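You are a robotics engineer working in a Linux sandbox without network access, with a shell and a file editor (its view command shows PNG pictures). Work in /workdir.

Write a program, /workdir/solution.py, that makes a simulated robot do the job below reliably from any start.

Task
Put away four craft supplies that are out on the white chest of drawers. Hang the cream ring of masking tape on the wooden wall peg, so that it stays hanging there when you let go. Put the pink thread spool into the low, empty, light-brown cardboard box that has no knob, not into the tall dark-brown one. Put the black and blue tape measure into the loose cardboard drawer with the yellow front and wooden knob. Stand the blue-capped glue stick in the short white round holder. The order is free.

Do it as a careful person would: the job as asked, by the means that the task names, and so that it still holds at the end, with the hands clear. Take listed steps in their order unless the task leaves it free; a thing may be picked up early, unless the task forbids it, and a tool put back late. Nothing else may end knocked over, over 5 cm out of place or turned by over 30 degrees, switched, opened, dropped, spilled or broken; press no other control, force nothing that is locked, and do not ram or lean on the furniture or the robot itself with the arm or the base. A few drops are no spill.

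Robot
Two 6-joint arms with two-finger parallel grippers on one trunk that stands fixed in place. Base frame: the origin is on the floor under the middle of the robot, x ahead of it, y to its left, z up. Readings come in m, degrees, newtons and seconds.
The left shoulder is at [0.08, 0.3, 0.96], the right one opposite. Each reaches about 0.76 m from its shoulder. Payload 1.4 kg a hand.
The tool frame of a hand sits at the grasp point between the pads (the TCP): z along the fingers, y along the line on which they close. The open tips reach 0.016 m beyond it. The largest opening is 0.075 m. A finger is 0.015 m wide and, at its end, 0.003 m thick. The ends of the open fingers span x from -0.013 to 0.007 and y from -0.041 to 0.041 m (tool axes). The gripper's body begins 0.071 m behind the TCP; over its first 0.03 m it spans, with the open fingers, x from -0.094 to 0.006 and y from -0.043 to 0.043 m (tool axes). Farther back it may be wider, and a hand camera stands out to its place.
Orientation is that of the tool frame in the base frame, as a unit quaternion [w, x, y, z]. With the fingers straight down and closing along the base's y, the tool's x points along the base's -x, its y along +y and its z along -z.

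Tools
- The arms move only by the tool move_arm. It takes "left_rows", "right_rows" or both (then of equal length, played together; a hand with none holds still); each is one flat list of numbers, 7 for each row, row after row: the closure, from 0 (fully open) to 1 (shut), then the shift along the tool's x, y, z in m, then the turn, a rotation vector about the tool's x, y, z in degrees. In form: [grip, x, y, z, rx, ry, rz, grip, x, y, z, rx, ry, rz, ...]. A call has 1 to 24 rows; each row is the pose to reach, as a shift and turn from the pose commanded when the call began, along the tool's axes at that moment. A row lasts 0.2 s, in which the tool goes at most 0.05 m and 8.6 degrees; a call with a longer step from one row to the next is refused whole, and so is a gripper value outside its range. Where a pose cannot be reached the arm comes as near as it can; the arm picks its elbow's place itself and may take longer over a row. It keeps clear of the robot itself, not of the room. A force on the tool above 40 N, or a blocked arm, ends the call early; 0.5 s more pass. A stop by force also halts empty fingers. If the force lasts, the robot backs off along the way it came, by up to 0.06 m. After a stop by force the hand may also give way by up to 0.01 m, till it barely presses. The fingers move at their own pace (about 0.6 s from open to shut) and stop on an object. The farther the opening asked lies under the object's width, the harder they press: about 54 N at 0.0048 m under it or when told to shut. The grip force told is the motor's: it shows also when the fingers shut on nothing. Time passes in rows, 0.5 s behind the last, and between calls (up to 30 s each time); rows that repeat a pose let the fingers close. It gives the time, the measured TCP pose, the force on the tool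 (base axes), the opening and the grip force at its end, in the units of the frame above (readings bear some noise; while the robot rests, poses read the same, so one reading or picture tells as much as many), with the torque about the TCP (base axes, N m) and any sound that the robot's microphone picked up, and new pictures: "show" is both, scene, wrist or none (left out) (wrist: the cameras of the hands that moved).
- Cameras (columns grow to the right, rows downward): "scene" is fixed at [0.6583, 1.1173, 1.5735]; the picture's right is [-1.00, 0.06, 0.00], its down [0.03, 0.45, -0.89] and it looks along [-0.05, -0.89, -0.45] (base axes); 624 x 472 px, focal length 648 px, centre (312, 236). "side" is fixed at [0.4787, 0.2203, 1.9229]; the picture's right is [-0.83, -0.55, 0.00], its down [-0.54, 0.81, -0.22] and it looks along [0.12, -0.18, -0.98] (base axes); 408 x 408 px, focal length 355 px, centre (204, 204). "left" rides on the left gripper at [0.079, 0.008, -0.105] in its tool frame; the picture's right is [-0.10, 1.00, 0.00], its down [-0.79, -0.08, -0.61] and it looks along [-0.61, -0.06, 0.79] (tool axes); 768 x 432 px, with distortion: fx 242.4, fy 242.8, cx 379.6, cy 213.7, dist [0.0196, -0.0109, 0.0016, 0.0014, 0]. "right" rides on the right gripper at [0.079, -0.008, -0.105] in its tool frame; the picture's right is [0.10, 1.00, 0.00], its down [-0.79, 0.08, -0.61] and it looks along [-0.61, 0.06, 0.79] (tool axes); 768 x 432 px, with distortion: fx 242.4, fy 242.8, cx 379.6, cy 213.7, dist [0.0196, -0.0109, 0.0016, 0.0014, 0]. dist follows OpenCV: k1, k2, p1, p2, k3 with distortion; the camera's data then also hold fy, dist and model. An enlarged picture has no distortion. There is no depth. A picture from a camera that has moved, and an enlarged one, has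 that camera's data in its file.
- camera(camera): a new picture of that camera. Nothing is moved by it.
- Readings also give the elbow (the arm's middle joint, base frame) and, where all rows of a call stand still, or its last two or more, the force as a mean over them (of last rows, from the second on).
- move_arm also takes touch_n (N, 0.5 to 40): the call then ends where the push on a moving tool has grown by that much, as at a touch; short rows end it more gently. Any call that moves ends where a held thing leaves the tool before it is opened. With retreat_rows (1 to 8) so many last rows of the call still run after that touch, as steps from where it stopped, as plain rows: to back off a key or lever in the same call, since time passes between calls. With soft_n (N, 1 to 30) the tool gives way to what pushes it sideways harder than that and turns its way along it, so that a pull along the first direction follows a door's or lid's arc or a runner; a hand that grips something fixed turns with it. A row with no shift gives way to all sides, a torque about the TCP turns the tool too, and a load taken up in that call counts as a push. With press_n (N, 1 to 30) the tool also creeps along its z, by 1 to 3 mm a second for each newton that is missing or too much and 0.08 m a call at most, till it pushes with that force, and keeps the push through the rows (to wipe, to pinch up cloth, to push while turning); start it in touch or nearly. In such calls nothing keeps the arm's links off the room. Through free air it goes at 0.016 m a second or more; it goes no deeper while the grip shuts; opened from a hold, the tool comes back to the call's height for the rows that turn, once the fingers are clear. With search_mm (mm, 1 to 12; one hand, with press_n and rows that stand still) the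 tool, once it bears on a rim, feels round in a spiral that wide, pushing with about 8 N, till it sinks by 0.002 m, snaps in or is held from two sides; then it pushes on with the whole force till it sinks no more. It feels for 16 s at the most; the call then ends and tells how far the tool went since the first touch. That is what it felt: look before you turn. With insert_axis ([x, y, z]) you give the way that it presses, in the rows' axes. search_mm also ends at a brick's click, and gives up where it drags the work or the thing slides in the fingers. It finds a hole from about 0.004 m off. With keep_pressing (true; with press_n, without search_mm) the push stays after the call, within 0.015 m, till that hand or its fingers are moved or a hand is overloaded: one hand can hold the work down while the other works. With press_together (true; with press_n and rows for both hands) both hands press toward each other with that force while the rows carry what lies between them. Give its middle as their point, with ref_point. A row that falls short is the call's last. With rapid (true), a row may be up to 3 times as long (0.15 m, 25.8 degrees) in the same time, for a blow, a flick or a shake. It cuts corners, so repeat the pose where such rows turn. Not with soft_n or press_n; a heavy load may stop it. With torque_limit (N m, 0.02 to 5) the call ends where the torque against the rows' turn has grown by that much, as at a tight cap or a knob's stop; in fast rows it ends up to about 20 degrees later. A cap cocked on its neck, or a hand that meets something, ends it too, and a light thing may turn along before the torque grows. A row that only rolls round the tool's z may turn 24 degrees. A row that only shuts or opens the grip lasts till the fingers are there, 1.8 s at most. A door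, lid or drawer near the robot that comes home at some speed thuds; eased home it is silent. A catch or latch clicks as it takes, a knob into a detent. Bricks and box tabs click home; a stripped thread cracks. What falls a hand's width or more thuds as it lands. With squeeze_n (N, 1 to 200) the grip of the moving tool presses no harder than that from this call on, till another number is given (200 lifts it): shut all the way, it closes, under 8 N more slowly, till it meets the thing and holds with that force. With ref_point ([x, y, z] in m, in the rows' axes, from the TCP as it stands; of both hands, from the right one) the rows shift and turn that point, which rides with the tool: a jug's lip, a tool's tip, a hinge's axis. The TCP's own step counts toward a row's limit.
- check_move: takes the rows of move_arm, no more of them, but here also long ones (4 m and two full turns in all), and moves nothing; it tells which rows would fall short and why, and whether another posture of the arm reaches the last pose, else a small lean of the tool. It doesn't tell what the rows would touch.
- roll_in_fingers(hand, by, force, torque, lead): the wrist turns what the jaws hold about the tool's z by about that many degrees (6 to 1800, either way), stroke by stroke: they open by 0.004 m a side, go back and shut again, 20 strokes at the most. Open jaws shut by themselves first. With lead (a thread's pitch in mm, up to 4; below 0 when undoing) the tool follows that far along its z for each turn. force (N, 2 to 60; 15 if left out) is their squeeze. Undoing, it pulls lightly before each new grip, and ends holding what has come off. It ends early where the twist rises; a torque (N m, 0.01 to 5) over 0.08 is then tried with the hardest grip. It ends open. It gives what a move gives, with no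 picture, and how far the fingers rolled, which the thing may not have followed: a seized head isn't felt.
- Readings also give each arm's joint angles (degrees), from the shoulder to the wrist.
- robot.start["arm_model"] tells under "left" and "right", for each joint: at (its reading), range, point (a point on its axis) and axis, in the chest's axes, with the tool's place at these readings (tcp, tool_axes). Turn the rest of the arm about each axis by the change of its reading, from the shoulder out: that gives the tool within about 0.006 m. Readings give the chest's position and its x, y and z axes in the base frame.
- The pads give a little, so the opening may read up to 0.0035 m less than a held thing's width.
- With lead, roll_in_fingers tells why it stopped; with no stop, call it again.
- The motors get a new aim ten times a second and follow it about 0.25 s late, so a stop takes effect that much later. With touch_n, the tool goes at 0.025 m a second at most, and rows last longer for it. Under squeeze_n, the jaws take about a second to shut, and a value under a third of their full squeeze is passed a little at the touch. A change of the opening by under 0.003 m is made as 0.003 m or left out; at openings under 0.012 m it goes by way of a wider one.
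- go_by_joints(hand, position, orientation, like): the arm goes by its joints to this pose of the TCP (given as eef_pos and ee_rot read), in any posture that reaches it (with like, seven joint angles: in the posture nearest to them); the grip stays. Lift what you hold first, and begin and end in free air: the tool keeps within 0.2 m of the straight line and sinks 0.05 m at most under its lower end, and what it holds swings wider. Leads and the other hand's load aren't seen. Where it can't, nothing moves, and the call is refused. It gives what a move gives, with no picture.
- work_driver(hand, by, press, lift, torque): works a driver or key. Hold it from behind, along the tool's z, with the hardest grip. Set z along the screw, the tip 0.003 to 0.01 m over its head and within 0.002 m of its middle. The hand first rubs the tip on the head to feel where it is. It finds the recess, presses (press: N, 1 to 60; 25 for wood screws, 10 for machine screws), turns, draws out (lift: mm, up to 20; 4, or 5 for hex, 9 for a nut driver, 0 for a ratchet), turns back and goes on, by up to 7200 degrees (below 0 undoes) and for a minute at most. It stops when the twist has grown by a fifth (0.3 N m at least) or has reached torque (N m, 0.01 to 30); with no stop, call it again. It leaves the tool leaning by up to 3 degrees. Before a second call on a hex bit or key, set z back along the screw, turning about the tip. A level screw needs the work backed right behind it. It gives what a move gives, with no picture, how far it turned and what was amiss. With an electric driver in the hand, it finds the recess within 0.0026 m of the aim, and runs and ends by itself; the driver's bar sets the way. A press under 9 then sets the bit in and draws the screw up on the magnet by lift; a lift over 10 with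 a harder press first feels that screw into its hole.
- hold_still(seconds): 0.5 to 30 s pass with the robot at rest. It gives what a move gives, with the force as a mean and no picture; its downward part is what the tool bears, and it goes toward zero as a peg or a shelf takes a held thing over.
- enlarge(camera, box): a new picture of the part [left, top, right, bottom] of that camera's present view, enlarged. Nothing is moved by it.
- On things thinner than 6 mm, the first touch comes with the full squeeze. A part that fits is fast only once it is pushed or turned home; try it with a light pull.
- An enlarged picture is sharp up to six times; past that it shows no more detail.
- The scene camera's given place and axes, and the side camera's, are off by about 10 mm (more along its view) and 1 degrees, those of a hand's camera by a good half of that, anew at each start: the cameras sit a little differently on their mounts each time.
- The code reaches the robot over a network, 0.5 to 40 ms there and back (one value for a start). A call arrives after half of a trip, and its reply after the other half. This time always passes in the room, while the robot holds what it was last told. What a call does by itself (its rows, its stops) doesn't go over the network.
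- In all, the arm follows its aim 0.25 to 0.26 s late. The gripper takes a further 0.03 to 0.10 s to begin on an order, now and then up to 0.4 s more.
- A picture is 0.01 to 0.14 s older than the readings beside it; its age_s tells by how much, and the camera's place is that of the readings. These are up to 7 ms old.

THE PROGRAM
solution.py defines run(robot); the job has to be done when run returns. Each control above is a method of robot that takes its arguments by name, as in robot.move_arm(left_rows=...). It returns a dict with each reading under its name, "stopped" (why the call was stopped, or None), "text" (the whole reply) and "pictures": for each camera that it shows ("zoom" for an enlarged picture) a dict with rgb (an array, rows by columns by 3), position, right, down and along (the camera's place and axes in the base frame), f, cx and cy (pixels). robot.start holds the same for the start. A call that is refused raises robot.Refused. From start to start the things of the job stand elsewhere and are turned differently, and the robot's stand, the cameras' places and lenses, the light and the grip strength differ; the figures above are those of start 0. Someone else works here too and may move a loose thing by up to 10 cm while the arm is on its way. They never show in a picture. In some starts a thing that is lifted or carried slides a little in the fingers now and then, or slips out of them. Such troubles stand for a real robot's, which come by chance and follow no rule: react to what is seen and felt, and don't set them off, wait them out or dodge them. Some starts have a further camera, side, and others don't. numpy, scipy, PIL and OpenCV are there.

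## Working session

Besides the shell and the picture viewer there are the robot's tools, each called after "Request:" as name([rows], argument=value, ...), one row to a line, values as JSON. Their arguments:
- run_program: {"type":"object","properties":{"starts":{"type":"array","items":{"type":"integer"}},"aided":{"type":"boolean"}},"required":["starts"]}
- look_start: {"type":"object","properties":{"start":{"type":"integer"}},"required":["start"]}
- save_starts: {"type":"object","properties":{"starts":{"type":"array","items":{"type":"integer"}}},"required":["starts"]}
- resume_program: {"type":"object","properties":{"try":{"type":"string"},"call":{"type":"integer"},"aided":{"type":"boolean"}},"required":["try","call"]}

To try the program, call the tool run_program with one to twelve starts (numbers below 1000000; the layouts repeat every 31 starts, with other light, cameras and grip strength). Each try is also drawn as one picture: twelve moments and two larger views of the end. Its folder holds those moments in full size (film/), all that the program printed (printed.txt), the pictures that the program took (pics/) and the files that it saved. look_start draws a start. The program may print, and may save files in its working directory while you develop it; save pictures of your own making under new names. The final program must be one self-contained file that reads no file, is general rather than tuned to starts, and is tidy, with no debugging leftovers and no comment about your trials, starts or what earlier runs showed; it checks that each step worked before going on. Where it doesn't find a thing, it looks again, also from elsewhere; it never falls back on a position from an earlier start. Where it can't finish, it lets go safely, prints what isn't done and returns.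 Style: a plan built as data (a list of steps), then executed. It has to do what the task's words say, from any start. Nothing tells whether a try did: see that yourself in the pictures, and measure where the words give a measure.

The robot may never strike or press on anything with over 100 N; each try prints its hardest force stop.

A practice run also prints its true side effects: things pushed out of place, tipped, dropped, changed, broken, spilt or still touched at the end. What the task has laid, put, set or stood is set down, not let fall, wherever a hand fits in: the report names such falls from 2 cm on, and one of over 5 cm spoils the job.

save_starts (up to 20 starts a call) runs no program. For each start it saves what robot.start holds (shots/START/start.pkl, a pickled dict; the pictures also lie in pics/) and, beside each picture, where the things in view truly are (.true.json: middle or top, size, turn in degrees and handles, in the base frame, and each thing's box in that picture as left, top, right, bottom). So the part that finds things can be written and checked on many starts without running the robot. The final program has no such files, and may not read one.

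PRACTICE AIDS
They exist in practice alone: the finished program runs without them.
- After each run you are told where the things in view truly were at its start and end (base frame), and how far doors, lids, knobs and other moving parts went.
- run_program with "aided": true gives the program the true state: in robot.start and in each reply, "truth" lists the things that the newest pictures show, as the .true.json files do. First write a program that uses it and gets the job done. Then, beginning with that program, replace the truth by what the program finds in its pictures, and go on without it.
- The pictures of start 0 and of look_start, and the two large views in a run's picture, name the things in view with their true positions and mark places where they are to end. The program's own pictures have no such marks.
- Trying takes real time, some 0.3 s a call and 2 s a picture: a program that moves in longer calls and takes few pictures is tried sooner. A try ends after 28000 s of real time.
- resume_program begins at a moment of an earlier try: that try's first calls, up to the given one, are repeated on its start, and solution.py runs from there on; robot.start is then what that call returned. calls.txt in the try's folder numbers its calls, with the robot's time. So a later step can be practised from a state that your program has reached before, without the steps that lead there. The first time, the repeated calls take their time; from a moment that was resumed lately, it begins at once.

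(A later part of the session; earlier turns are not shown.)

View /workdir/view/a.png

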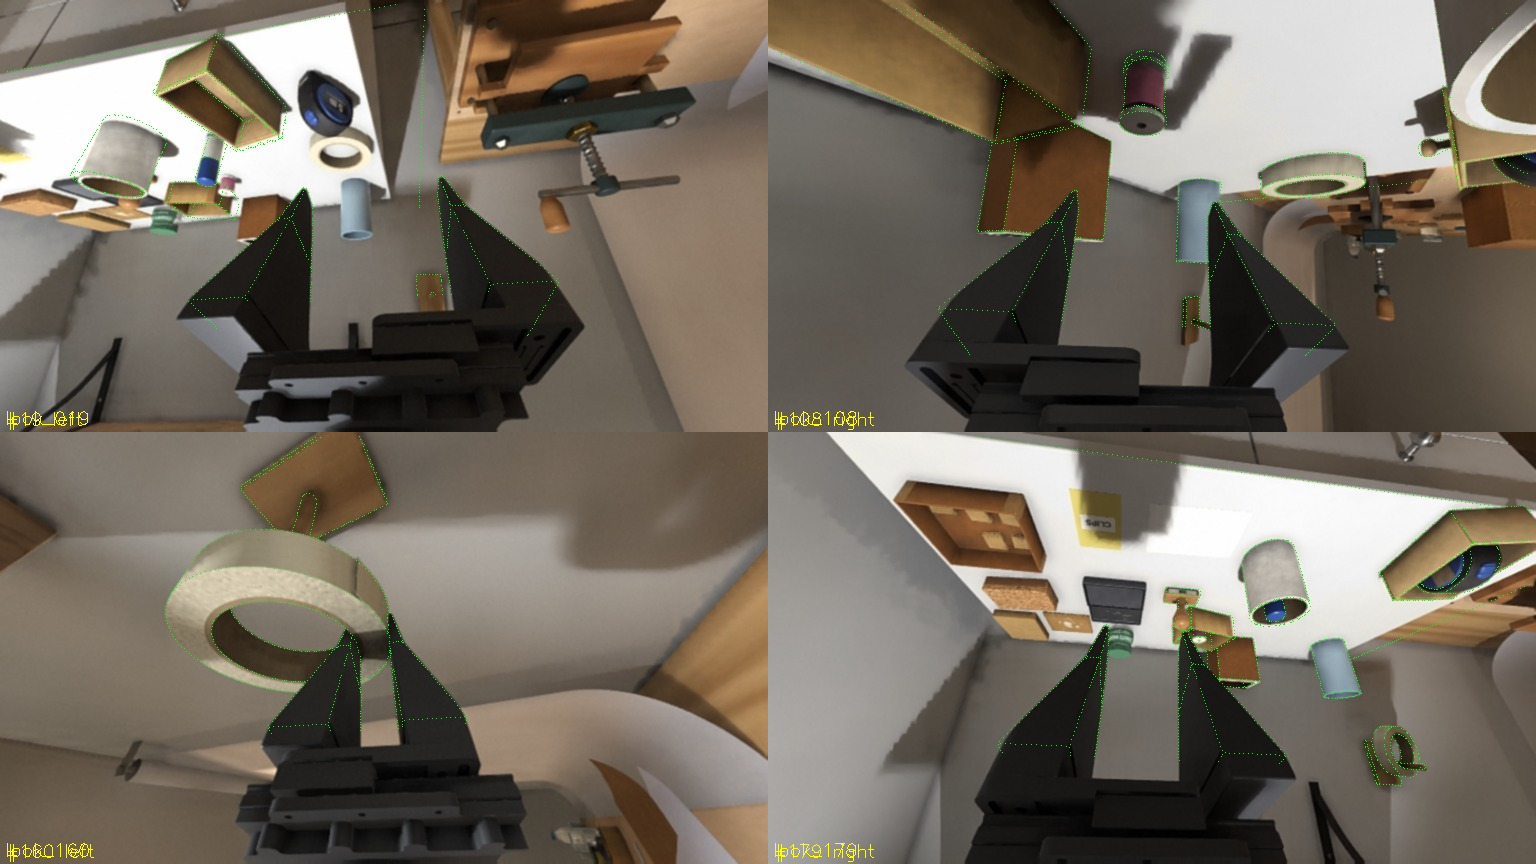

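```bash
cd /workdir; ls; wc -l src/*.py; ls tries* 2>/dev/null | tail -30; cat build.sh
```

```text
build.sh
dev
pics
runs
shots
solution.py
src
src_v1
start0
view
  220 src/a_geom.py
   82 src/b_cat.py
  226 src/c_pic.py
   60 src/d_arm.py
  204 src/e_world.py
  198 src/f_find.py
  342 src/g_plan.py
   24 src/h_steps.py
  333 src/i_work.py
 1689 total
#!/bin/sh
cd /workdir; cat src/[a-z]_*.py > solution.py
[ "$1" = dev ] && cat dev/hooks.py >> solution.py
python -c "compile(open('solution.py').read(),'s','exec')"; wc -l solution.py
```

```bash
cd /workdir; cat src/a_geom.py src/b_cat.py src/c_pic.py
```

```text
"""Put away four craft supplies with a two-armed robot.

Everything is seen through the hand cameras.  Shape models of the chest, the things on it
and the robot's own fingers are matched to every picture, which tells both where the things
are and where the hand truly is.  Grasps and paths are planned against the same models.
"""
import itertools
import operator
from dataclasses import astuple, dataclass

import cv2
import numpy as np
from scipy import ndimage
from scipy.spatial import ConvexHull
from scipy.spatial.transform import Rotation

MM = 0.001
DEG = np.pi / 180
X, Y, Z = np.eye(3)
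HANDS = ('left', 'right')
RANDOM = np.random.default_rng(0)


# ---------------------------------------------------------------------------------------------
# Geometry: poses are 4 x 4 matrices, alone or in stacks
# ---------------------------------------------------------------------------------------------

def pose(place=(0, 0, 0), turn=(0, 0, 0)):
    """The pose at `place`, turned by the rotation vector `turn`."""
    place, turn = np.broadcast_arrays(np.asarray(place, float), np.asarray(turn, float))
    T = np.zeros(place.shape[:-1] + (4, 4))
    T[..., :3, :3] = Rotation.from_rotvec(turn.reshape(-1, 3).copy()).as_matrix().reshape(turn.shape + (3,))
    T[..., :3, 3] = place
    T[..., 3, 3] = 1
    return T


def turned(axis, angle):
    return pose(turn=np.multiply.outer(angle, axis))


def shifted(T, shift):
    return pose(shift) @ T


def frame(place, *axes):
    T = pose(place)
    T[:3, :3] = Rotation.from_matrix(np.column_stack(axes)).as_matrix()
    return T


def inv(T):
    result = T.copy()
    result[..., :3, :3] = np.swapaxes(T[..., :3, :3], -1, -2)
    result[..., :3, 3:] = -result[..., :3, :3] @ T[..., :3, 3:]
    return result


def apply(T, points):
    return points @ np.swapaxes(T[..., :3, :3], -1, -2) + T[..., None, :3, 3]


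def place_of(T):
    return T[..., :3, 3]


def turn_of(T):
    return Rotation.from_matrix(T[..., :3, :3].reshape(-1, 3, 3)).as_rotvec().reshape(place_of(T).shape)


def norm(v):
    return np.linalg.norm(v, axis=-1)


def unit(v):
    return v / np.maximum(norm(v), 1e-12)[..., None]


def dot(a, b):
    return (a * b).sum(-1)


def angle_about(axis, a, b):
    """The turn about `axis` that takes the direction of `a` to that of `b`."""
    return np.arctan2(dot(axis, np.cross(a, b)), dot(a, b) - dot(a, axis) * dot(b, axis))


def evolve(cost, guesses, stages, keep=30, brood=400):
    """Minimises cost(guesses, stage) by breeding from the best guesses, once for each stage."""
    for stage in stages:
        costs = cost(guesses, stage)
        order = np.argsort(costs)[:keep]
        best = guesses[order]
        spread = RANDOM.normal(size=(brood, len(best))) @ (best - best.mean(0)) / np.sqrt(len(best))
        offspring = RANDOM.choice(best, brood) + spread * RANDOM.uniform(0.1, 1.2, (brood, 1))
        guesses = np.vstack([best, offspring])
    return best[0], costs[order[0]]


# ---------------------------------------------------------------------------------------------
# Shapes: convex parts, which may be hollow
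# ---------------------------------------------------------------------------------------------

class Hull:
    """A convex polyhedron with its face planes and sample points along its edges."""

    def __init__(self, corners):
        self.corners = np.asarray(corners, float)
        hull = ConvexHull(self.corners)
        self.planes = np.unique(hull.equations.round(7), axis=0)
        spacing = np.clip(norm(np.ptp(self.corners, axis=0)) / 60, 1.5 * MM, 5 * MM)
        samples = []
        for i, (corner_ids, others) in enumerate(zip(hull.simplices, hull.neighbors)):
            for k, j in enumerate(others):
                n1, n2 = hull.equations[i, :3], hull.equations[j, :3]
                if i < j and n1 @ n2 < 0.9999:
                    a, b = self.corners[np.delete(corner_ids, k)]
                    count = int(np.ceil(norm(b - a) / spacing))
                    along = unit(b - a)
                    samples += [(a + (b - a) * (s + 0.5) / count, along, n1, n2) for s in range(count)]
        self.edges = np.array(samples)

    def distance(self, points):
        return (points @ self.planes[:, :3].T + self.planes[:, 3]).max(-1)

    def beyond_walls(self, points):
        walls = self.planes[np.abs(self.planes[:, 2]) < 0.01]
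        return (points @ walls[:, :3].T + walls[:, 3]).max(-1, initial=-1)

    def span(self, origin, rays):
        """Where rays enter and leave the hull; those that miss it leave before they enter."""
        slope = rays @ self.planes[:, :3].T
        slope[slope == 0] = 1e-12
        t = -(self.planes[:, :3] @ origin + self.planes[:, 3]) / slope
        return np.where(slope < 0, t, 0).max(1), np.where(slope > 0, t, np.inf).min(1)


class Part:
    """A convex piece of one colour, less a convex cavity that is lined with another."""

    def __init__(self, colour, corners, cavity=None, lining=None):
        self.colour, self.lining = colour, lining or colour
        self.outer = Hull(corners)
        self.cavity = None if cavity is None else Hull(cavity)
        self.low, self.high = self.outer.corners.min(0), self.outer.corners.max(0)
        self.centre = (self.low + self.high) / 2
        self.radius = norm(self.outer.corners - self.centre).max()

    def distance(self, points):
        """Distance of points from the part, negative inside it; a cavity's floor is left out."""
        def past_edge(sideways, upward):
            return np.hypot(sideways.clip(0), upward.clip(0)) + np.maximum(sideways, upward).clip(None, 0)
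        above, outside = points[:, 2] - self.high[2], self.outer.beyond_walls(points)
        distance = np.maximum(self.outer.distance(points), past_edge(outside, above))
        return np.maximum(distance, past_edge(-self.cavity.beyond_walls(points), above)) if self.cavity else distance

    def hit(self, origin, rays):
        """How far each ray gets (infinite for a miss) and whether it ends on the lining."""
        near, far = self.outer.span(origin, rays)
        lined = np.zeros(len(rays), bool)
        if self.cavity:
            enter, leave = self.cavity.span(origin, rays)
            lined = (enter < leave) & (enter < near + 0.1 * MM) & (leave > near)
            near = np.where(lined, leave, near)
        return np.where(near < far - 0.1 * MM, near, np.inf), lined

    def outline(self, eye):
        """Edge samples (point, direction) that may show from `eye`: silhouettes and sharp edges."""
        e = self.outer.edges
        sight = eye - e[:, 0]
        front1, front2 = dot(sight, e[:, 2]) > 0, dot(sight, e[:, 3]) > 0
        edges = e[(front1 != front2) | (front1 & (dot(e[:, 2], e[:, 3]) < 0.5))]
        if self.cavity:
            e = self.cavity.edges
            edges = np.concatenate([edges, e[dot(e[:, 2], e[:, 3]) < 0.5]])
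        return edges[:, :2]


def prism(outline, bottom, top):
    """Corners, in metres, of an upright prism given in millimetres."""
    return np.array([(x, y, z) for z in (bottom, top) for x, y in outline]) * MM


def circle(diameter, x=0, y=0, sides=32):
    angles = np.arange(sides) * 2 * np.pi / sides
    return np.column_stack([np.cos(angles), np.sin(angles)]) * diameter / 2 + (x, y)


def oblong(length, width, x=0, y=0):
    return np.array([(-1, -1), (1, -1), (1, 1), (-1, 1)]) * (length / 2, width / 2) + (x, y)


def open_box(colour, length, width, height, wall):
    return Part(colour, prism(oblong(length, width), 0, height),
                prism(oblong(length - 2 * wall, width - 2 * wall), wall, height))


def cup(colour, diameter, height, wall, lining=None, floor=None):
    return Part(colour, prism(circle(diameter), 0, height),
                prism(circle(diameter - 2 * wall), wall if floor is None else floor, height), lining)


def block(colour, x, y, z):
    """A block between the bounds x, y and z, in metres."""
    return Part(colour, list(itertools.product(x, y, z)))


def lathed(colour, *profile, sides=20):
    """A round part whose profile is given as pairs of height and diameter, in millimetres."""
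    return Part(colour, [(x * MM, y * MM, z * MM) for z, diameter in profile for x, y in circle(diameter, sides=sides)])


def edgeless(part):
    """A part that shows by its colour alone."""
    part.outer.edges = part.outer.edges[:0]
    return part


def moved(T, part):
    return Part(part.colour, apply(T, part.outer.corners))


# ---------------------------------------------------------------------------------------------
# What things look like.  Each shape has its origin in the middle of its foot.
# ---------------------------------------------------------------------------------------------

def finger(side):
    """One finger's parts in the tool frame, with the jaws shut."""
    def section(z, back, inner, outer):
        return [(x * MM, side * y * MM, z * MM) for x in (back, 7) for y in (inner, outer)]
    cuts = [section(16, -6, 0.1, 2.1), section(-12, -30, 0.75, 7), section(-55, -69, 3.9, 25)]
    return [Part('black', cuts[0] + cuts[1]), Part('black', cuts[1] + cuts[2])]


def chest_top():
    """The top of the chest, with the only two edges that stand out sharply: the front and the left."""
    top = block('white', (0, CHEST_DEPTH), (-CHEST_WIDTH, 0), (-0.5 * MM, 0))
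    top.outer.edges = top.outer.edges[(top.outer.edges[:, 0, :2] == 0).any(1)]
    return top


def rings(diameter, *heights):
    return np.array([(x, y, z) for z in heights for x, y in circle(diameter, sides=8)]) * MM


def lying(half_width, half_height, axis=Y):
    return pose(Z * half_width * MM, axis * 90 * DEG) @ pose(-Z * half_height * MM)


@dataclass
class Kind:
    parts: list
    mark: str                # its most telling colour
    marks: np.ndarray        # points at which that colour shows from above
    repeats: int = 0         # the turn in degrees after which it looks the same; 0 if it is round
    toppled: tuple = ()      # the poses in which it can rest besides upright
    proof: str = None        # the colour that must show too, where a shadow could pass for the first

    def __post_init__(self):
        self.corners = np.vstack([part.outer.corners for part in self.parts])
        self.centre = (self.corners.min(0) + self.corners.max(0)) / 2
        self.skin = thinned(np.vstack([part.outer.edges[:, 0] for part in self.parts]), 8 * MM)


def thinned(points, spacing):
    return points[np.unique((points / spacing).round(), axis=0, return_index=True)[1]]


CHEST_HEIGHT, CHEST_DEPTH, CHEST_WIDTH = 0.84, 0.474, 0.9
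MEASURE_OUTLINE = np.vstack([circle(67, 0, 33)[:17], [(-34, 4), (-30, 0), (30, 0), (34, 4)]])
ON_EDGE = turned(X, 90 * DEG)
KINDS = {
    'spool': Kind([lathed('pink', (4, 26.5), (36, 26.5)), lathed('grey', (0, 30), (4, 30)),
                   lathed('grey', (36, 30), (40, 30))],
                  'pink', rings(10, 10, 22), toppled=(lying(15, 20),)),
    'glue': Kind([lathed('blue', (61, 24), (94, 24), (97.5, 18)), lathed('grey', (0, 24), (61, 24))],
                 'blue', rings(12, 70, 88), toppled=(lying(12, 48),)),
    'measure': Kind([Part('black', apply(ON_EDGE, prism(MEASURE_OUTLINE, -15, 15))),
                     Part('blue', apply(ON_EDGE, prism(circle(54, 0, 34, 24), -16, 16))),
                     edgeless(Part('black', apply(ON_EDGE, prism(oblong(34, 24, 0, 34), -16.3, 16.3))))],
                    'black', rings(40, 30, 55) * (1, 0.3, 1), 180, (lying(16, 33, X),), 'blue'),
    'ring': Kind([cup('cream', 112, 25, 18, 'buff', floor=0)], 'cream', rings(96, 12, 24)),
    'tumbler': Kind([cup('sky', 70, 130, 3)], 'sky', rings(50, 20, 110)),
    'holder': Kind([cup('grey', 72, 95, 3, 'card')], 'card', rings(48, 95)),
    'tall box': Kind([open_box('brown', 95, 70, 108, 6)], 'brown', rings(55, 15, 60), 180),
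    'drawer': Kind([open_box('card', 104, 77.5, 53.5, 2.5), Part('yellow', prism(oblong(1, 80, 52.5), 0, 55)),
                    moved(pose((0.053, 0, 0.0275), Y * 90 * DEG), lathed('tan', (0, 6), (11, 14), (16, 8), sides=12))],
                   'card', rings(65, 8, 45), 360),
    'box': Kind([open_box('tan', 100, 80, 50, 2.5)], 'tan', rings(65, 8, 45), 180),
    'stamp': Kind([Part('wood', prism(oblong(59, 29), 3, 16)), lathed('wood', (10, 15), (48, 12), sides=12),
                   lathed('wood', (30, 6), (56, 26), (64, 29), (72, 24), (77, 12), sides=12)],
                  'wood', rings(14, 15, 62), 180),
    'peg': Kind([Part('wood', prism(oblong(8, 60, 4), -57, 43)),
                 moved(turned(Y, -90 * DEG), lathed('wood', (0, 12), (86, 12), sides=16))],
                'wood', apply(turned(Y, 90 * DEG), rings(50, 0)) * (1, 1, 1.6)),
}
LANDMARKS = ('glue', 'ring', 'tumbler', 'peg')      # the things that nothing else resembles
FINGERS = {'finger+': 1, 'finger-': -1}
SHAPES = {name: kind.parts for name, kind in KINDS.items()}
SHAPES.update({name: finger(side) for name, side in FINGERS.items()})
SHAPES['palm'] = [block('black', (-0.095, 0.007), (-0.045, 0.045), (-0.095, -0.058))]
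SHAPES['chest'] = [chest_top()]


# ---------------------------------------------------------------------------------------------
# Pictures and colours
# ---------------------------------------------------------------------------------------------

# A pixel's tone is its brightness, warmth (red against blue) and tint (magenta against green),
# in hundredths of a logarithm, taken against the lit chest top.  Shade is warmer than light, so
# each colour is a curve: rows of brightness, warmth, tint and scatter, from dark to bright.
COLOURS = {
    'white': [(-30, 0, 0, 2), (30, 0, 0, 2)],
    'grey': [(-210, 7, -1, 3.5), (-80, 6, -0.5, 2.5), (30, 1, -0.5, 2)],
    'cream': [(-180, 15, -4, 4), (-100, 14, -4.5, 3.5), (-40, 9.5, -4, 2), (30, 6.5, -3, 1.7)],
    'tan': [(-250, 32, -10, 10), (-190, 39, -10, 8), (-140, 33, -9, 4), (-20, 32, -11, 2.5)],
    'card': [(-320, 10, 0, 9), (-240, 27, -4, 8), (-160, 28, -6, 5), (-110, 25.5, -6.5, 3.5), (-20, 24, -7, 2.5)],
    'buff': [(-260, 22, -4, 6), (-160, 22, -5, 5), (-110, 17, -4, 3), (-60, 17, -4, 2.5)],
    'yellow': [(-210, 37, -20, 6), (-120, 41, -22, 4), (-20, 39, -23, 3)],
    'blue': [(-260, -25, 8, 9), (-160, -35, 11, 7), (-70, -42, 12, 9), (-20, -30, 10, 10)],
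    'sky': [(-160, -1, -2, 3), (-120, -3, -2, 3), (-70, -10, -2, 3), (10, -10, -2, 2)],
    'pink': [(-260, 19, 22, 8), (-160, 19, 29, 6), (-30, 16, 36, 5)],
    'black': [(-320, 4, 1, 6), (-220, 6, 1, 4.5), (-100, 1, 1, 2.5)],
    'brown': [(-200, 42, -6, 5), (-70, 45, -4, 3)],
    'wood': [(-210, 32, -5, 5), (-120, 34, -4, 4), (-20, 36, -6, 4.5)],
}
COLOUR_NAMES = list(COLOURS)
TONES = np.float32([[1 / 3, 1 / 2, 1 / 2], [1 / 3, 0, -1], [1 / 3, -1 / 2, 1 / 2]]) * 100
OPPONENTS = np.float32([[1.5, 0, 1 / 3], [-1.5, -1.5, 1 / 3], [0, 1.5, 1 / 3]])
NOTHING = -1
QUARTER_TURN = np.array([[0, 1], [-1, 0]])


def sample(image, pixels):
    """The image's values at pixel positions of any shape; beyond the border, the border's."""
    flat = pixels.reshape(-1, 2).astype(np.float32)
    padded = np.zeros((len(flat) // 1024 + 1, 1024, 2), np.float32)
    padded.reshape(-1, 2)[:len(flat)] = flat
    values = cv2.remap(image, padded, None, cv2.INTER_LINEAR, borderMode=cv2.BORDER_REPLICATE)
    return values.reshape(-1, *image.shape[2:])[:len(flat)].reshape(pixels.shape[:-1] + image.shape[2:])


def burnt_out(rgb):
    """The pixels that may be overexposed.  The level at which that sets in differs between pictures."""
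    return rgb[..., 2] > max(0.975 * np.percentile(rgb[..., 2], 99.5), 215)


def misfit(index, tone):
    """How far the warmth and tint of tones lie from a colour's curve, and the scatter that is usual there."""
    levels, *curves = np.transpose(COLOURS[COLOUR_NAMES[index]])
    warmth, tint, scatter = (np.interp(tone[..., 0], levels, curve) for curve in curves)
    return tone[..., 1] - warmth, tone[..., 2] - tint, scatter


def rough_white(pictures):
    """A camera's colour cast, from the coolest of the bright greys in its pictures: the lit chest top."""
    blurred = [cv2.blur(data['rgb'], (5, 5))[::3, ::3] + 1.0 for data in pictures]
    rgb = np.vstack([rgb[~burnt_out(rgb)] for rgb in blurred])
    warmth = np.log(rgb[:, 0] / rgb[:, 2])
    grey = np.abs(warmth) < 0.3
    grey &= rgb.min(1) > 0.6 * np.percentile(rgb[grey], 98)
    white = rgb[grey & (np.abs(warmth - np.percentile(warmth[grey], 15)) < 0.02)].mean(0)
    return np.float32(white / white.mean())


class Picture:
    """A picture freed of distortion and colour cast."""

    def __init__(self, data, white):
        self.focal = np.array([data['f'], data.get('fy', data['f'])])
        self.centre = np.array([data['cx'], data['cy']]) - 0.5
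        rgb = np.asarray(data['rgb'], np.float32)
        self.size = np.array(rgb.shape[1::-1])
        if 'dist' in data:
            K = np.vstack([np.column_stack([np.diag(self.focal), self.centre]), Z])
            maps = cv2.initUndistortRectifyMap(K, np.asarray(data['dist'], float), None, K, tuple(self.size), cv2.CV_32FC1)
            rgb = cv2.remap(rgb, *maps, cv2.INTER_CUBIC, borderMode=cv2.BORDER_REPLICATE).clip(0, 255)
        rgb = cv2.GaussianBlur(rgb, (0, 0), 0.6)
        self.rgb = np.where(burnt_out(rgb)[..., None], rgb.mean(-1, keepdims=True), rgb / white)
        self.tone = np.log((self.rgb + 10) / 230) @ TONES
        self.level = cv2.GaussianBlur(self.rgb.mean(-1) + 10, (0, 0), 1)
        dx, dy = (cv2.Sobel(rgb @ OPPONENTS, cv2.CV_32F, i, 1 - i, scale=1 / 8) for i in (1, 0))
        self.structure = np.dstack([dot(dx, dx), 2 * dot(dx, dy), dot(dy, dy)])
        self.maps = {}

    def colour(self, index, blur=0):
        """How well each pixel agrees with a colour, from 0 to 1."""
        if (index, blur) not in self.maps:
            if blur:
                agreement = cv2.GaussianBlur(self.colour(index), (0, 0), blur)
            else:
                brightness, curve = self.tone[..., 0], COLOURS[COLOUR_NAMES[index]]
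                warmth, tint, scatter = misfit(index, self.tone)
                off = (warmth ** 2 + 3 * tint ** 2) / (2.2 * scatter) ** 2
                off += ((brightness - brightness.clip(curve[0][0], curve[-1][0])) / 20) ** 2
                agreement = np.float32(1 / (1 + off ** 1.5))
            self.maps[index, blur] = agreement
        return self.maps[index, blur]

    def agreement(self, colours, pixels, blur=0):
        """Agreement of pixels (first axis: as `colours`) with their colours; 0 for NOTHING."""
        result = np.zeros(pixels.shape[:-1], np.float32)
        for index in np.unique(colours[colours != NOTHING]):
            result[colours == index] = sample(self.colour(index, blur), pixels[colours == index])
        return result

    def colouring(self, bodies, name, outline):
        """The colours that a body should show at pixels spread over it, and the agreement with them."""
        low, high = outline.min(0), outline.max(0)
        pixels = np.mgrid[low[0]:high[0]:20j, low[1]:high[1]:20j].reshape(2, -1).T
        around = pixels + np.array([(0, 0), (-1, -1), (-1, 1), (1, -1), (1, 1)])[:, None]
        _, colours, owners = (a.reshape(5, -1) for a in cast(bodies, self.rays(around.reshape(-1, 2))))
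        within = ((owners == list(bodies).index(name)) & (colours == colours[0])).all(0)
        return np.column_stack([colours[0], self.agreement(colours[0], pixels)])[within]

    def leftover_cast(self, bodies):
        """For pixels on the things among the bodies: by how much their tone is off."""
        pixels = np.mgrid[:self.size[0]:3, :self.size[1]:3].reshape(2, -1).T
        _, colours, owners = cast(bodies, self.rays(pixels))
        colours[~np.isin(np.array([*bodies, ''])[owners], list(KINDS))] = NOTHING
        tone = sample(self.tone, pixels)
        return np.vstack([np.column_stack(misfit(index, tone[colours == index])[:2]) for index in range(len(COLOURS))])

    def contrast(self, pixels, direction):
        """How fast the picture changes at pixels along directions."""
        dx, dy = np.moveaxis(direction, -1, 0)
        return np.sqrt(np.maximum(dot(sample(self.structure, pixels), np.stack([dx * dx, dx * dy, dy * dy], -1)), 0))

    def project(self, local):
        """Pixels of points given in the camera's frame."""
        return local[..., :2] / np.maximum(local[..., 2:], 1e-3) * self.focal + self.centre

    def rays(self, pixels):
        flat = (pixels - self.centre) / self.focal
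        return unit(np.concatenate([flat, np.ones_like(flat[..., :1])], -1))

    def shows(self, pixels, border=4):
        return ((pixels > border) & (pixels < self.size - 1 - border)).all(-1)


def cast(bodies, rays):
    """Casts rays from the camera at bodies, given by name with their poses in the camera's frame.

    Gives for each ray the distance, the colour and the index of the body that it meets.
    """
    depth, colour, owner = np.full(len(rays), np.inf), np.full(len(rays), NOTHING), np.full(len(rays), NOTHING)
    for index, (name, T) in enumerate(bodies.items()):
        origin, local = place_of(inv(T)), rays @ T[:3, :3]
        for part in SHAPES[name]:
            toward = part.centre - origin
            ahead = np.maximum(local @ toward, 0)
            near = np.flatnonzero(toward @ toward - ahead ** 2 < part.radius ** 2)
            if len(near):
                distance, lined = part.hit(origin, local[near])
                closer = distance < depth[near]
                near = near[closer]
                depth[near], owner[near] = distance[closer], index
                colour[near] = np.where(lined[closer], COLOUR_NAMES.index(part.lining), COLOUR_NAMES.index(part.colour))
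    return depth, colour, owner


class Outline:
    """The edges that the wanted bodies should show in a picture, as sample points."""

    def __init__(self, picture, bodies, wanted):
        self.picture = picture
        found = [(name, part.outline(place_of(inv(bodies[name])))) for name in wanted for part in SHAPES[name]]
        owner = np.concatenate([np.full(len(edges), list(bodies).index(name)) for name, edges in found])
        own = np.concatenate([edges for _, edges in found])
        T = np.array(list(bodies.values()))[owner]
        local, along = np.einsum('nij,nkj->kni', T[:, :3, :3], own)
        local += place_of(T)
        pixel = picture.project(local)
        tangent = unit(picture.project(local + 1e-5 * along) - pixel)
        cells = np.column_stack([pixel // 3, np.abs(tangent[:, 0]) > 0.7, owner])
        keep = np.unique(cells, axis=0, return_index=True)[1]
        self.whole = dict(zip(bodies, np.bincount(owner[keep], minlength=len(bodies))))
        keep = keep[(local[keep, 2] > 0.02) & picture.shows(pixel[keep])]
        keep = keep[cast(bodies, unit(local[keep]))[0] > norm(local[keep]) - 2.5 * MM]
        normal = tangent[keep] @ QUARTER_TURN
        sides = pixel[keep, None] + np.array([[-2], [2]]) * normal[:, None]
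        _, colours, owners = (a.reshape(-1, 2) for a in cast(bodies, picture.rays(sides.reshape(-1, 2))))
        mine = owners == owner[keep, None]
        flip, real = ~mine[:, 0], mine.any(1)
        normal[flip], colours[flip] = -normal[flip], colours[flip, ::-1]
        keep = keep[real]
        self.owner = np.array(list(bodies))[owner[keep]]
        self.point, self.pixel, self.depth = own[keep, 0], pixel[keep], local[keep, 2]
        self.normal, (self.inside, outside) = normal[real], colours[real].T
        self.ending = np.where(self.inside != outside, self.inside, NOTHING)

    def __len__(self):
        return len(self.owner)

    def pixels(self, bodies):
        """Where the points show (points, guesses, 2) for stacks of guessed poses of the bodies."""
        local = np.zeros((len(next(iter(bodies.values()))), len(self), 3))
        for name in set(self.owner):
            local[:, self.owner == name] = apply(bodies[name], self.point[self.owner == name])
        return self.picture.project(local).swapaxes(0, 1)

    def boundary(self, pixels, blur):
        """How well each point's colour ends there, for points put at pixels (points, guesses, 2)."""
        step = self.normal[:, None] * max(blur, 1.5)
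        within, beyond = (self.picture.agreement(self.ending, pixels + s, blur) for s in (-step, step))
        return (within - beyond) * self.picture.shows(pixels, 0)

    def match(self, tolerance):
        """For each point the picture's most likely edge: its offset along the normal, and a weight."""
        picture, normal = self.picture, self.normal[:, None]
        steps = np.arange(-9, 10)
        pixels = self.pixel[:, None] + steps[:, None] * normal
        across = picture.contrast(pixels, normal)
        along = picture.contrast(pixels, normal @ QUARTER_TURN)
        clean = np.maximum((across - along) / sample(picture.level, pixels) - 0.008, 0)
        suit = clean / (clean + 0.04) * picture.shows(pixels, 2)
        suit *= np.maximum(*(picture.agreement(self.inside, pixels - k * normal) for k in (1.5, 2.5)))
        suit *= 1 - 0.6 * picture.agreement(self.ending, pixels + 2.5 * normal)
        before, here, after = across[:, :-2], across[:, 1:-1], across[:, 2:]
        offset = steps[1:-1] + 0.5 * (before - after) / np.minimum(before - 2 * here + after, -1e-9)
        width = tolerance * self.blur()[:, None]
        weight = suit[:, 1:-1] * ((here > before) & (here >= after)) * np.exp(-0.5 * (offset / width) ** 2)
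        best = np.arange(len(self)), weight.argmax(1)
        return offset[best].clip(-9, 9), weight[best]

    def blur(self):
        """How far off a true edge may lie, in pixels, through the picture's and the shape's flaws."""
        return np.hypot(0.8, 0.6 * MM * self.picture.focal[0] / self.depth)
```

```bash
cd /workdir; cat src/d_arm.py src/e_world.py
```

```text
# ---------------------------------------------------------------------------------------------
# The arms
# ---------------------------------------------------------------------------------------------

JOINTS = [0, 1, 3, 4, 5, 6]      # where the six real joints stand in the robot's lists
LEAST_BEND = 18 * DEG            # of the elbow
JAW_SPAN = 0.075


class Arm:
    """An arm's kinematics in the base frame.  A posture is its six joint angles."""

    def __init__(self, start, hand):
        model = start['arm_model'][hand]
        trunk = frame(start['chest position'], *start['chest axes'])
        self.at, self.limits = (np.radians(model[key])[JOINTS] for key in ('at', 'range'))
        self.points = apply(trunk, np.array(model['point'])[JOINTS])
        self.axes = unit(np.array(model['axis'])[JOINTS]) @ trunk[:3, :3].T
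        self.tool = trunk @ frame(model['tcp'], *model['tool_axes'])
        self.wrist = self.points[5] + self.axes[5] * ((self.points[4] - self.points[5]) @ self.axes[5])
        self.straight = self.at[2] - angle_about(self.axes[2], *np.diff(self.points[1:4], axis=0))

    def joint(self, index, change):
        T = turned(self.axes[index], change)
        T[..., :3, 3] = self.points[index] - T[..., :3, :3] @ self.points[index]
        return T

    def links(self, posture):
        """How each link has moved since the start."""
        return list(itertools.accumulate((self.joint(i, posture[..., i] - self.at[i]) for i in range(6)), np.matmul))

    def tool_at(self, posture):
        return self.links(posture)[-1] @ self.tool

    def posture_for(self, tool):
        """The posture that gives a tool pose, and its freedom: the angle left to the nearest limit."""
        def carried(T, point):
            return T[..., :3, :3] @ point + place_of(T)
        points, axes = self.points, self.axes
        motion = tool @ inv(self.tool)
        swing = angle_about(axes[0], self.wrist - points[0], carried(motion, self.wrist) - points[0])
        motion = self.joint(0, -swing) @ motion
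        pointing = motion[..., :3, :3] @ axes[5]
        wrist_axis = unit(np.cross(axes[3], pointing)) * np.sign(np.cross(axes[3], axes[5]) @ axes[4])
        pitch = angle_about(axes[3], axes[4], wrist_axis)
        reach = carried(motion, self.wrist) - points[1] - carried(turned(axes[3], pitch), self.wrist - points[3])
        upper, fore = points[2] - points[1], points[3] - points[2]
        cosine = (dot(reach, reach) - upper @ upper - fore @ fore) / (2 * norm(upper) * norm(fore))
        bend = np.arccos(cosine.clip(-1, 1))
        elbow = self.straight + bend - self.at[2]
        shoulder = angle_about(axes[1], upper + carried(turned(axes[2], elbow), fore), reach)
        hand = turned(axes[3], -pitch) @ motion
        wave = angle_about(axes[4], axes[5], hand[..., :3, :3] @ axes[5])
        roll = angle_about(axes[5], axes[4], (turned(axes[4], -wave) @ hand)[..., :3, :3] @ axes[4])
        posture = self.at + np.stack([swing, shoulder, elbow, pitch - shoulder - elbow, wave, roll], -1)
        posture = (posture + np.pi) % (2 * np.pi) - np.pi
        freedom = np.minimum(posture - self.limits[:, 0], self.limits[:, 1] - posture).min(-1)
        return posture, np.minimum(freedom, bend - LEAST_BEND - np.maximum(cosine - 1, 0))


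# ---------------------------------------------------------------------------------------------
# The world as the robot believes it to be.  Its frame has the origin at the front left corner
# of the chest top, x toward the wall, y to the left and z up.
# ---------------------------------------------------------------------------------------------

def doubt(shift, turn):
    """Standard deviations of a pose, given in millimetres and degrees."""
    return np.concatenate([np.broadcast_to(shift, 3) * MM, np.broadcast_to(turn, 3) * DEG])


STAND_DOUBT = doubt((30, 30, 4), (0.2, 0.2, 4))
SHOULDER_DOUBT = doubt(2, 0.3)
MOUNT_DOUBT = doubt((4, 4, 8), 0.6)
RESTING_DOUBT = doubt((4, 4, 0.5), (0.7, 0.7, 5))
PEG_DOUBT = doubt(10, 0.5)
LOOSE_DOUBT = doubt(4, 4)
HELD_DOUBT = doubt((2, 0.7, 2), (2, 4, 2))
JOINT_DOUBT = np.array([0.6, 0.6, 0.6, 2.2, 2.2, 2.2]) * DEG
JOINT_PLAY = np.array([0.2, 0.2, 0.2, 0.5, 0.5, 0.5]) * DEG


@dataclass
class View:
    picture: Picture
    camera: np.ndarray       # its pose in the world
    hand: dict               # the poses of the hand's own parts and load in the camera's frame

    def __post_init__(self):
        pixels = np.mgrid[:self.picture.size[0]:4, :self.picture.size[1]:4].T
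        depth = cast(self.hand, self.picture.rays(pixels.reshape(-1, 2)))[0]
        self.clear = np.isinf(depth).reshape(pixels.shape[:2]).astype(np.float32)

    def colour_at(self, points, colour):
        """How well points of the world show a colour; 0 where they are out of sight."""
        local = apply(inv(self.camera), points)
        pixels = self.picture.project(local)
        shown = self.picture.shows(pixels) * (local[..., 2] > 0.02) * sample(self.clear, pixels / 4)
        return sample(self.picture.colour(COLOUR_NAMES.index(colour), 1), pixels) * shown


class World:
    """A Kalman filter over the poses of all things and the errors of both arms and cameras."""

    def __init__(self, start):
        self.arms = {hand: Arm(start, hand) for hand in HANDS}
        self.posture, self.opening = {}, {}
        self.read(start)
        self.last_seen_from = dict(self.posture)
        keys = ['chest', 'stand', *itertools.product(HANDS, ('shoulder', 'joints', 'mount')), *KINDS]
        self.slots = {key: slice(6 * i, 6 * i + 6) for i, key in enumerate(keys)}
        self.state, self.cov = np.zeros(6 * len(keys)), np.zeros((6 * len(keys),) * 2)
        self.anchors, self.holders = {}, {}
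        self.missing = set(KINDS)      # never seen yet, or no longer where they were
        self.handled = set()           # once in the fingers, and so perhaps toppled
        self.stowed = set()            # put away, and so partly hidden
        self.put('chest', pose(), doubt(0, 0))
        self.put('stand', pose(-Z * CHEST_HEIGHT), STAND_DOUBT)
        for hand, arm in self.arms.items():
            camera = frame(*(start['pictures'][hand][key] for key in ('position', 'right', 'down', 'along')))
            self.put((hand, 'mount'), inv(arm.tool) @ camera, MOUNT_DOUBT)
            self.put((hand, 'shoulder'), pose(arm.points[0]), SHOULDER_DOUBT)
            self.put((hand, 'joints'), None, JOINT_DOUBT)

    def read(self, reply):
        for hand in HANDS:
            self.posture[hand] = np.radians(reply[f'{hand}_joint angles'])[JOINTS]
            self.opening[hand] = reply[f'{hand}_grip_width']

    def put(self, key, anchor, spread, holder=None):
        """Sets a pose afresh: in the world, or in the tool frame of the hand that holds the thing."""
        slot = self.slots[key]
        self.state[slot] = self.cov[slot] = self.cov[:, slot] = 0
        self.anchors[key], self.holders[key] = anchor, holder
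        self.missing.discard(key)
        self.stowed.discard(key)
        self.loosen(key, spread)

    def loosen(self, key, spread):
        self.cov[self.slots[key], self.slots[key]] += np.diag(spread ** 2)

    def forget(self, name):
        del self.anchors[name], self.holders[name]
        self.missing.add(name)

    def things(self, holder=None):
        """The known things that a hand holds, or that no hand holds."""
        return [name for name in KINDS if name in self.anchors and self.holders[name] == holder]

    def pose_of(self, name):
        holder = self.holders[name]
        return self.tool(holder) @ self.estimate(name) if holder else self.estimate(name)

    def estimate(self, key, state=None):
        change = (self.state if state is None else state)[..., self.slots[key]]
        T = pose(turn=change[..., 3:]) @ self.anchors[key]
        T[..., :3, 3] = place_of(self.anchors[key]) + change[..., :3]
        return T

    def base(self, hand, state=None):
        shoulder = hand, 'shoulder'
        return self.estimate('stand', state) @ self.estimate(shoulder, state) @ inv(self.anchors[shoulder])

    def tool(self, hand, state=None):
        errors = (self.state if state is None else state)[..., self.slots[hand, 'joints']]
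        return self.base(hand, state) @ self.arms[hand].tool_at(self.posture[hand] + errors)

    def links(self, hand, posture):
        """How the links have moved into the world when the joints read `posture`."""
        return self.base(hand) @ self.arms[hand].links(posture + self.state[self.slots[hand, 'joints']])

    def posture_for(self, hand, tool):
        """What the joints read when the tool truly has a pose, and the freedom left there."""
        posture, freedom = self.arms[hand].posture_for(inv(self.base(hand)) @ tool)
        return posture - self.state[self.slots[hand, 'joints']], freedom

    def hand_parts(self, hand, state=None):
        to_camera = inv(self.estimate((hand, 'mount'), state))
        parts = {name: to_camera @ pose(Y * side * self.opening[hand] / 2) for name, side in FINGERS.items()}
        return {**parts, 'palm': to_camera, **{name: to_camera @ self.estimate(name, state) for name in self.things(hand)}}

    def camera(self, hand, state=None):
        return self.tool(hand, state) @ self.estimate((hand, 'mount'), state)

    def scenery(self, camera, state=None):
        things = {name: inv(camera) @ self.estimate(name, state) for name in self.things() if name not in self.missing}
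        return {'chest': inv(camera), **things}

    def bodies(self, hand, state=None):
        """Everything that a hand's camera may see, in the camera's frame."""
        return {**self.scenery(self.camera(hand, state), state), **self.hand_parts(hand, state)}

    def absorb(self, hand, picture):
        """Learns from a picture that the hand's camera has just taken."""
        moved_by = min(1, 0.1 + norm(self.posture[hand] - self.last_seen_from[hand]) / (60 * DEG))
        self.last_seen_from[hand] = self.posture[hand]
        self.loosen((hand, 'joints'), JOINT_PLAY * moved_by)
        self.loosen((hand, 'shoulder'), doubt(0.7, 0))
        self.fit(hand, picture, list(FINGERS))
        for name in self.things(hand):
            self.loosen(name, HELD_DOUBT / 3)
            self.fit(hand, picture, [name])
        self.fit(hand, picture, list(self.scenery(self.camera(hand))))
        return self.view(hand, picture)

    def view(self, hand, picture):
        return View(picture, self.camera(hand), self.hand_parts(hand))

    def linearised(self, hand, picture, names, state):
        """The outline of some bodies, and how its points move along their normals with the state."""
        outline = Outline(picture, self.bodies(hand, state), names)
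        pixels = outline.pixels(self.bodies(hand, state + 1e-5 * np.eye(len(state))))
        return outline, dot(pixels - outline.pixel[:, None], outline.normal[:, None]) / 1e-5

    def aligned(self, hand, picture, names):
        """The likely state that lays the bodies' outline roughly on the picture's colour boundaries."""
        outline, slopes = self.linearised(hand, picture, names, self.state)
        if len(outline) < 12:
            return self.state
        weights = 1 / np.sqrt([np.sum(outline.owner == name) for name in outline.owner])
        weights /= weights.sum()
        variances, axes = np.linalg.eigh(self.cov)
        root = axes * np.sqrt(variances.clip(0))
        _, scatter, ways = np.linalg.svd(np.sqrt(weights)[:, None] * slopes @ root, full_matrices=False)
        ways = ways[:6] @ root.T

        def cost(guesses, blur):
            pixels = outline.pixels(self.bodies(hand, self.state + guesses @ ways))
            return 0.002 * dot(guesses, guesses) - weights @ outline.boundary(pixels, blur)
        blurs = [blur for blur in (12, 8, 8, 4, 4) if blur < 2 * scatter[0]] + [2, 2, 1]
        return self.state + evolve(cost, RANDOM.normal(0, 1.5, (500, 6)), blurs)[0] @ ways

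    def fit(self, hand, picture, names):
        """Updates the filter with the edges of some bodies."""
        state = self.aligned(hand, picture, names)
        for tolerance in (2.5, 1.7, 1.2, 1):
            outline, slopes = self.linearised(hand, picture, names, state)
            offset, weight = outline.match(tolerance)
            crowd = np.array([weight[outline.owner == name].sum() for name in outline.owner])
            weight = weight / (5 + crowd / 15) / outline.blur() ** 2
            cov = np.linalg.solve(np.eye(len(state)) + self.cov @ (slopes.T * weight @ slopes), self.cov)
            state = self.state + cov @ slopes.T @ (weight * (offset + slopes @ (state - self.state)))
        self.state, self.cov = state, (cov + cov.T) / 2

    def find_chest(self, views):
        """Finds roughly where the robot stands, from the white of the chest top."""
        points, white = [], []
        for view in views:
            camera = inv(self.estimate('stand')) @ view.camera
            pixels = np.mgrid[8:view.picture.size[0]:16, 8:view.picture.size[1]:16].reshape(2, -1).T
            rays = view.picture.rays(pixels) @ camera[:3, :3].T
            useful = (sample(view.clear, pixels / 4) > 0.9) & (rays[:, 2] < -0.2)
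            points.append(place_of(camera) + rays[useful] * (CHEST_HEIGHT - camera[2, 3]) / rays[useful, 2:])
            white.append(sample(view.picture.colour(COLOUR_NAMES.index('white'), 2), pixels[useful]) - 0.35)

        def stand(guesses):
            return inv(pose(guesses * (1, 1, 0) + Z * CHEST_HEIGHT, guesses * Z))

        def cost(guesses, _):
            x, y, _ = apply(stand(guesses), np.vstack(points)).T
            return -np.concatenate(white) @ ((0 < x) & (x < CHEST_DEPTH) & (-CHEST_WIDTH < y) & (y < 0))
        best, _ = evolve(cost, RANDOM.uniform((0.15, -0.1, -0.3), (0.65, 0.7, 0.3), (1500, 3)), range(6))
        self.put('stand', stand(best), STAND_DOUBT)
```

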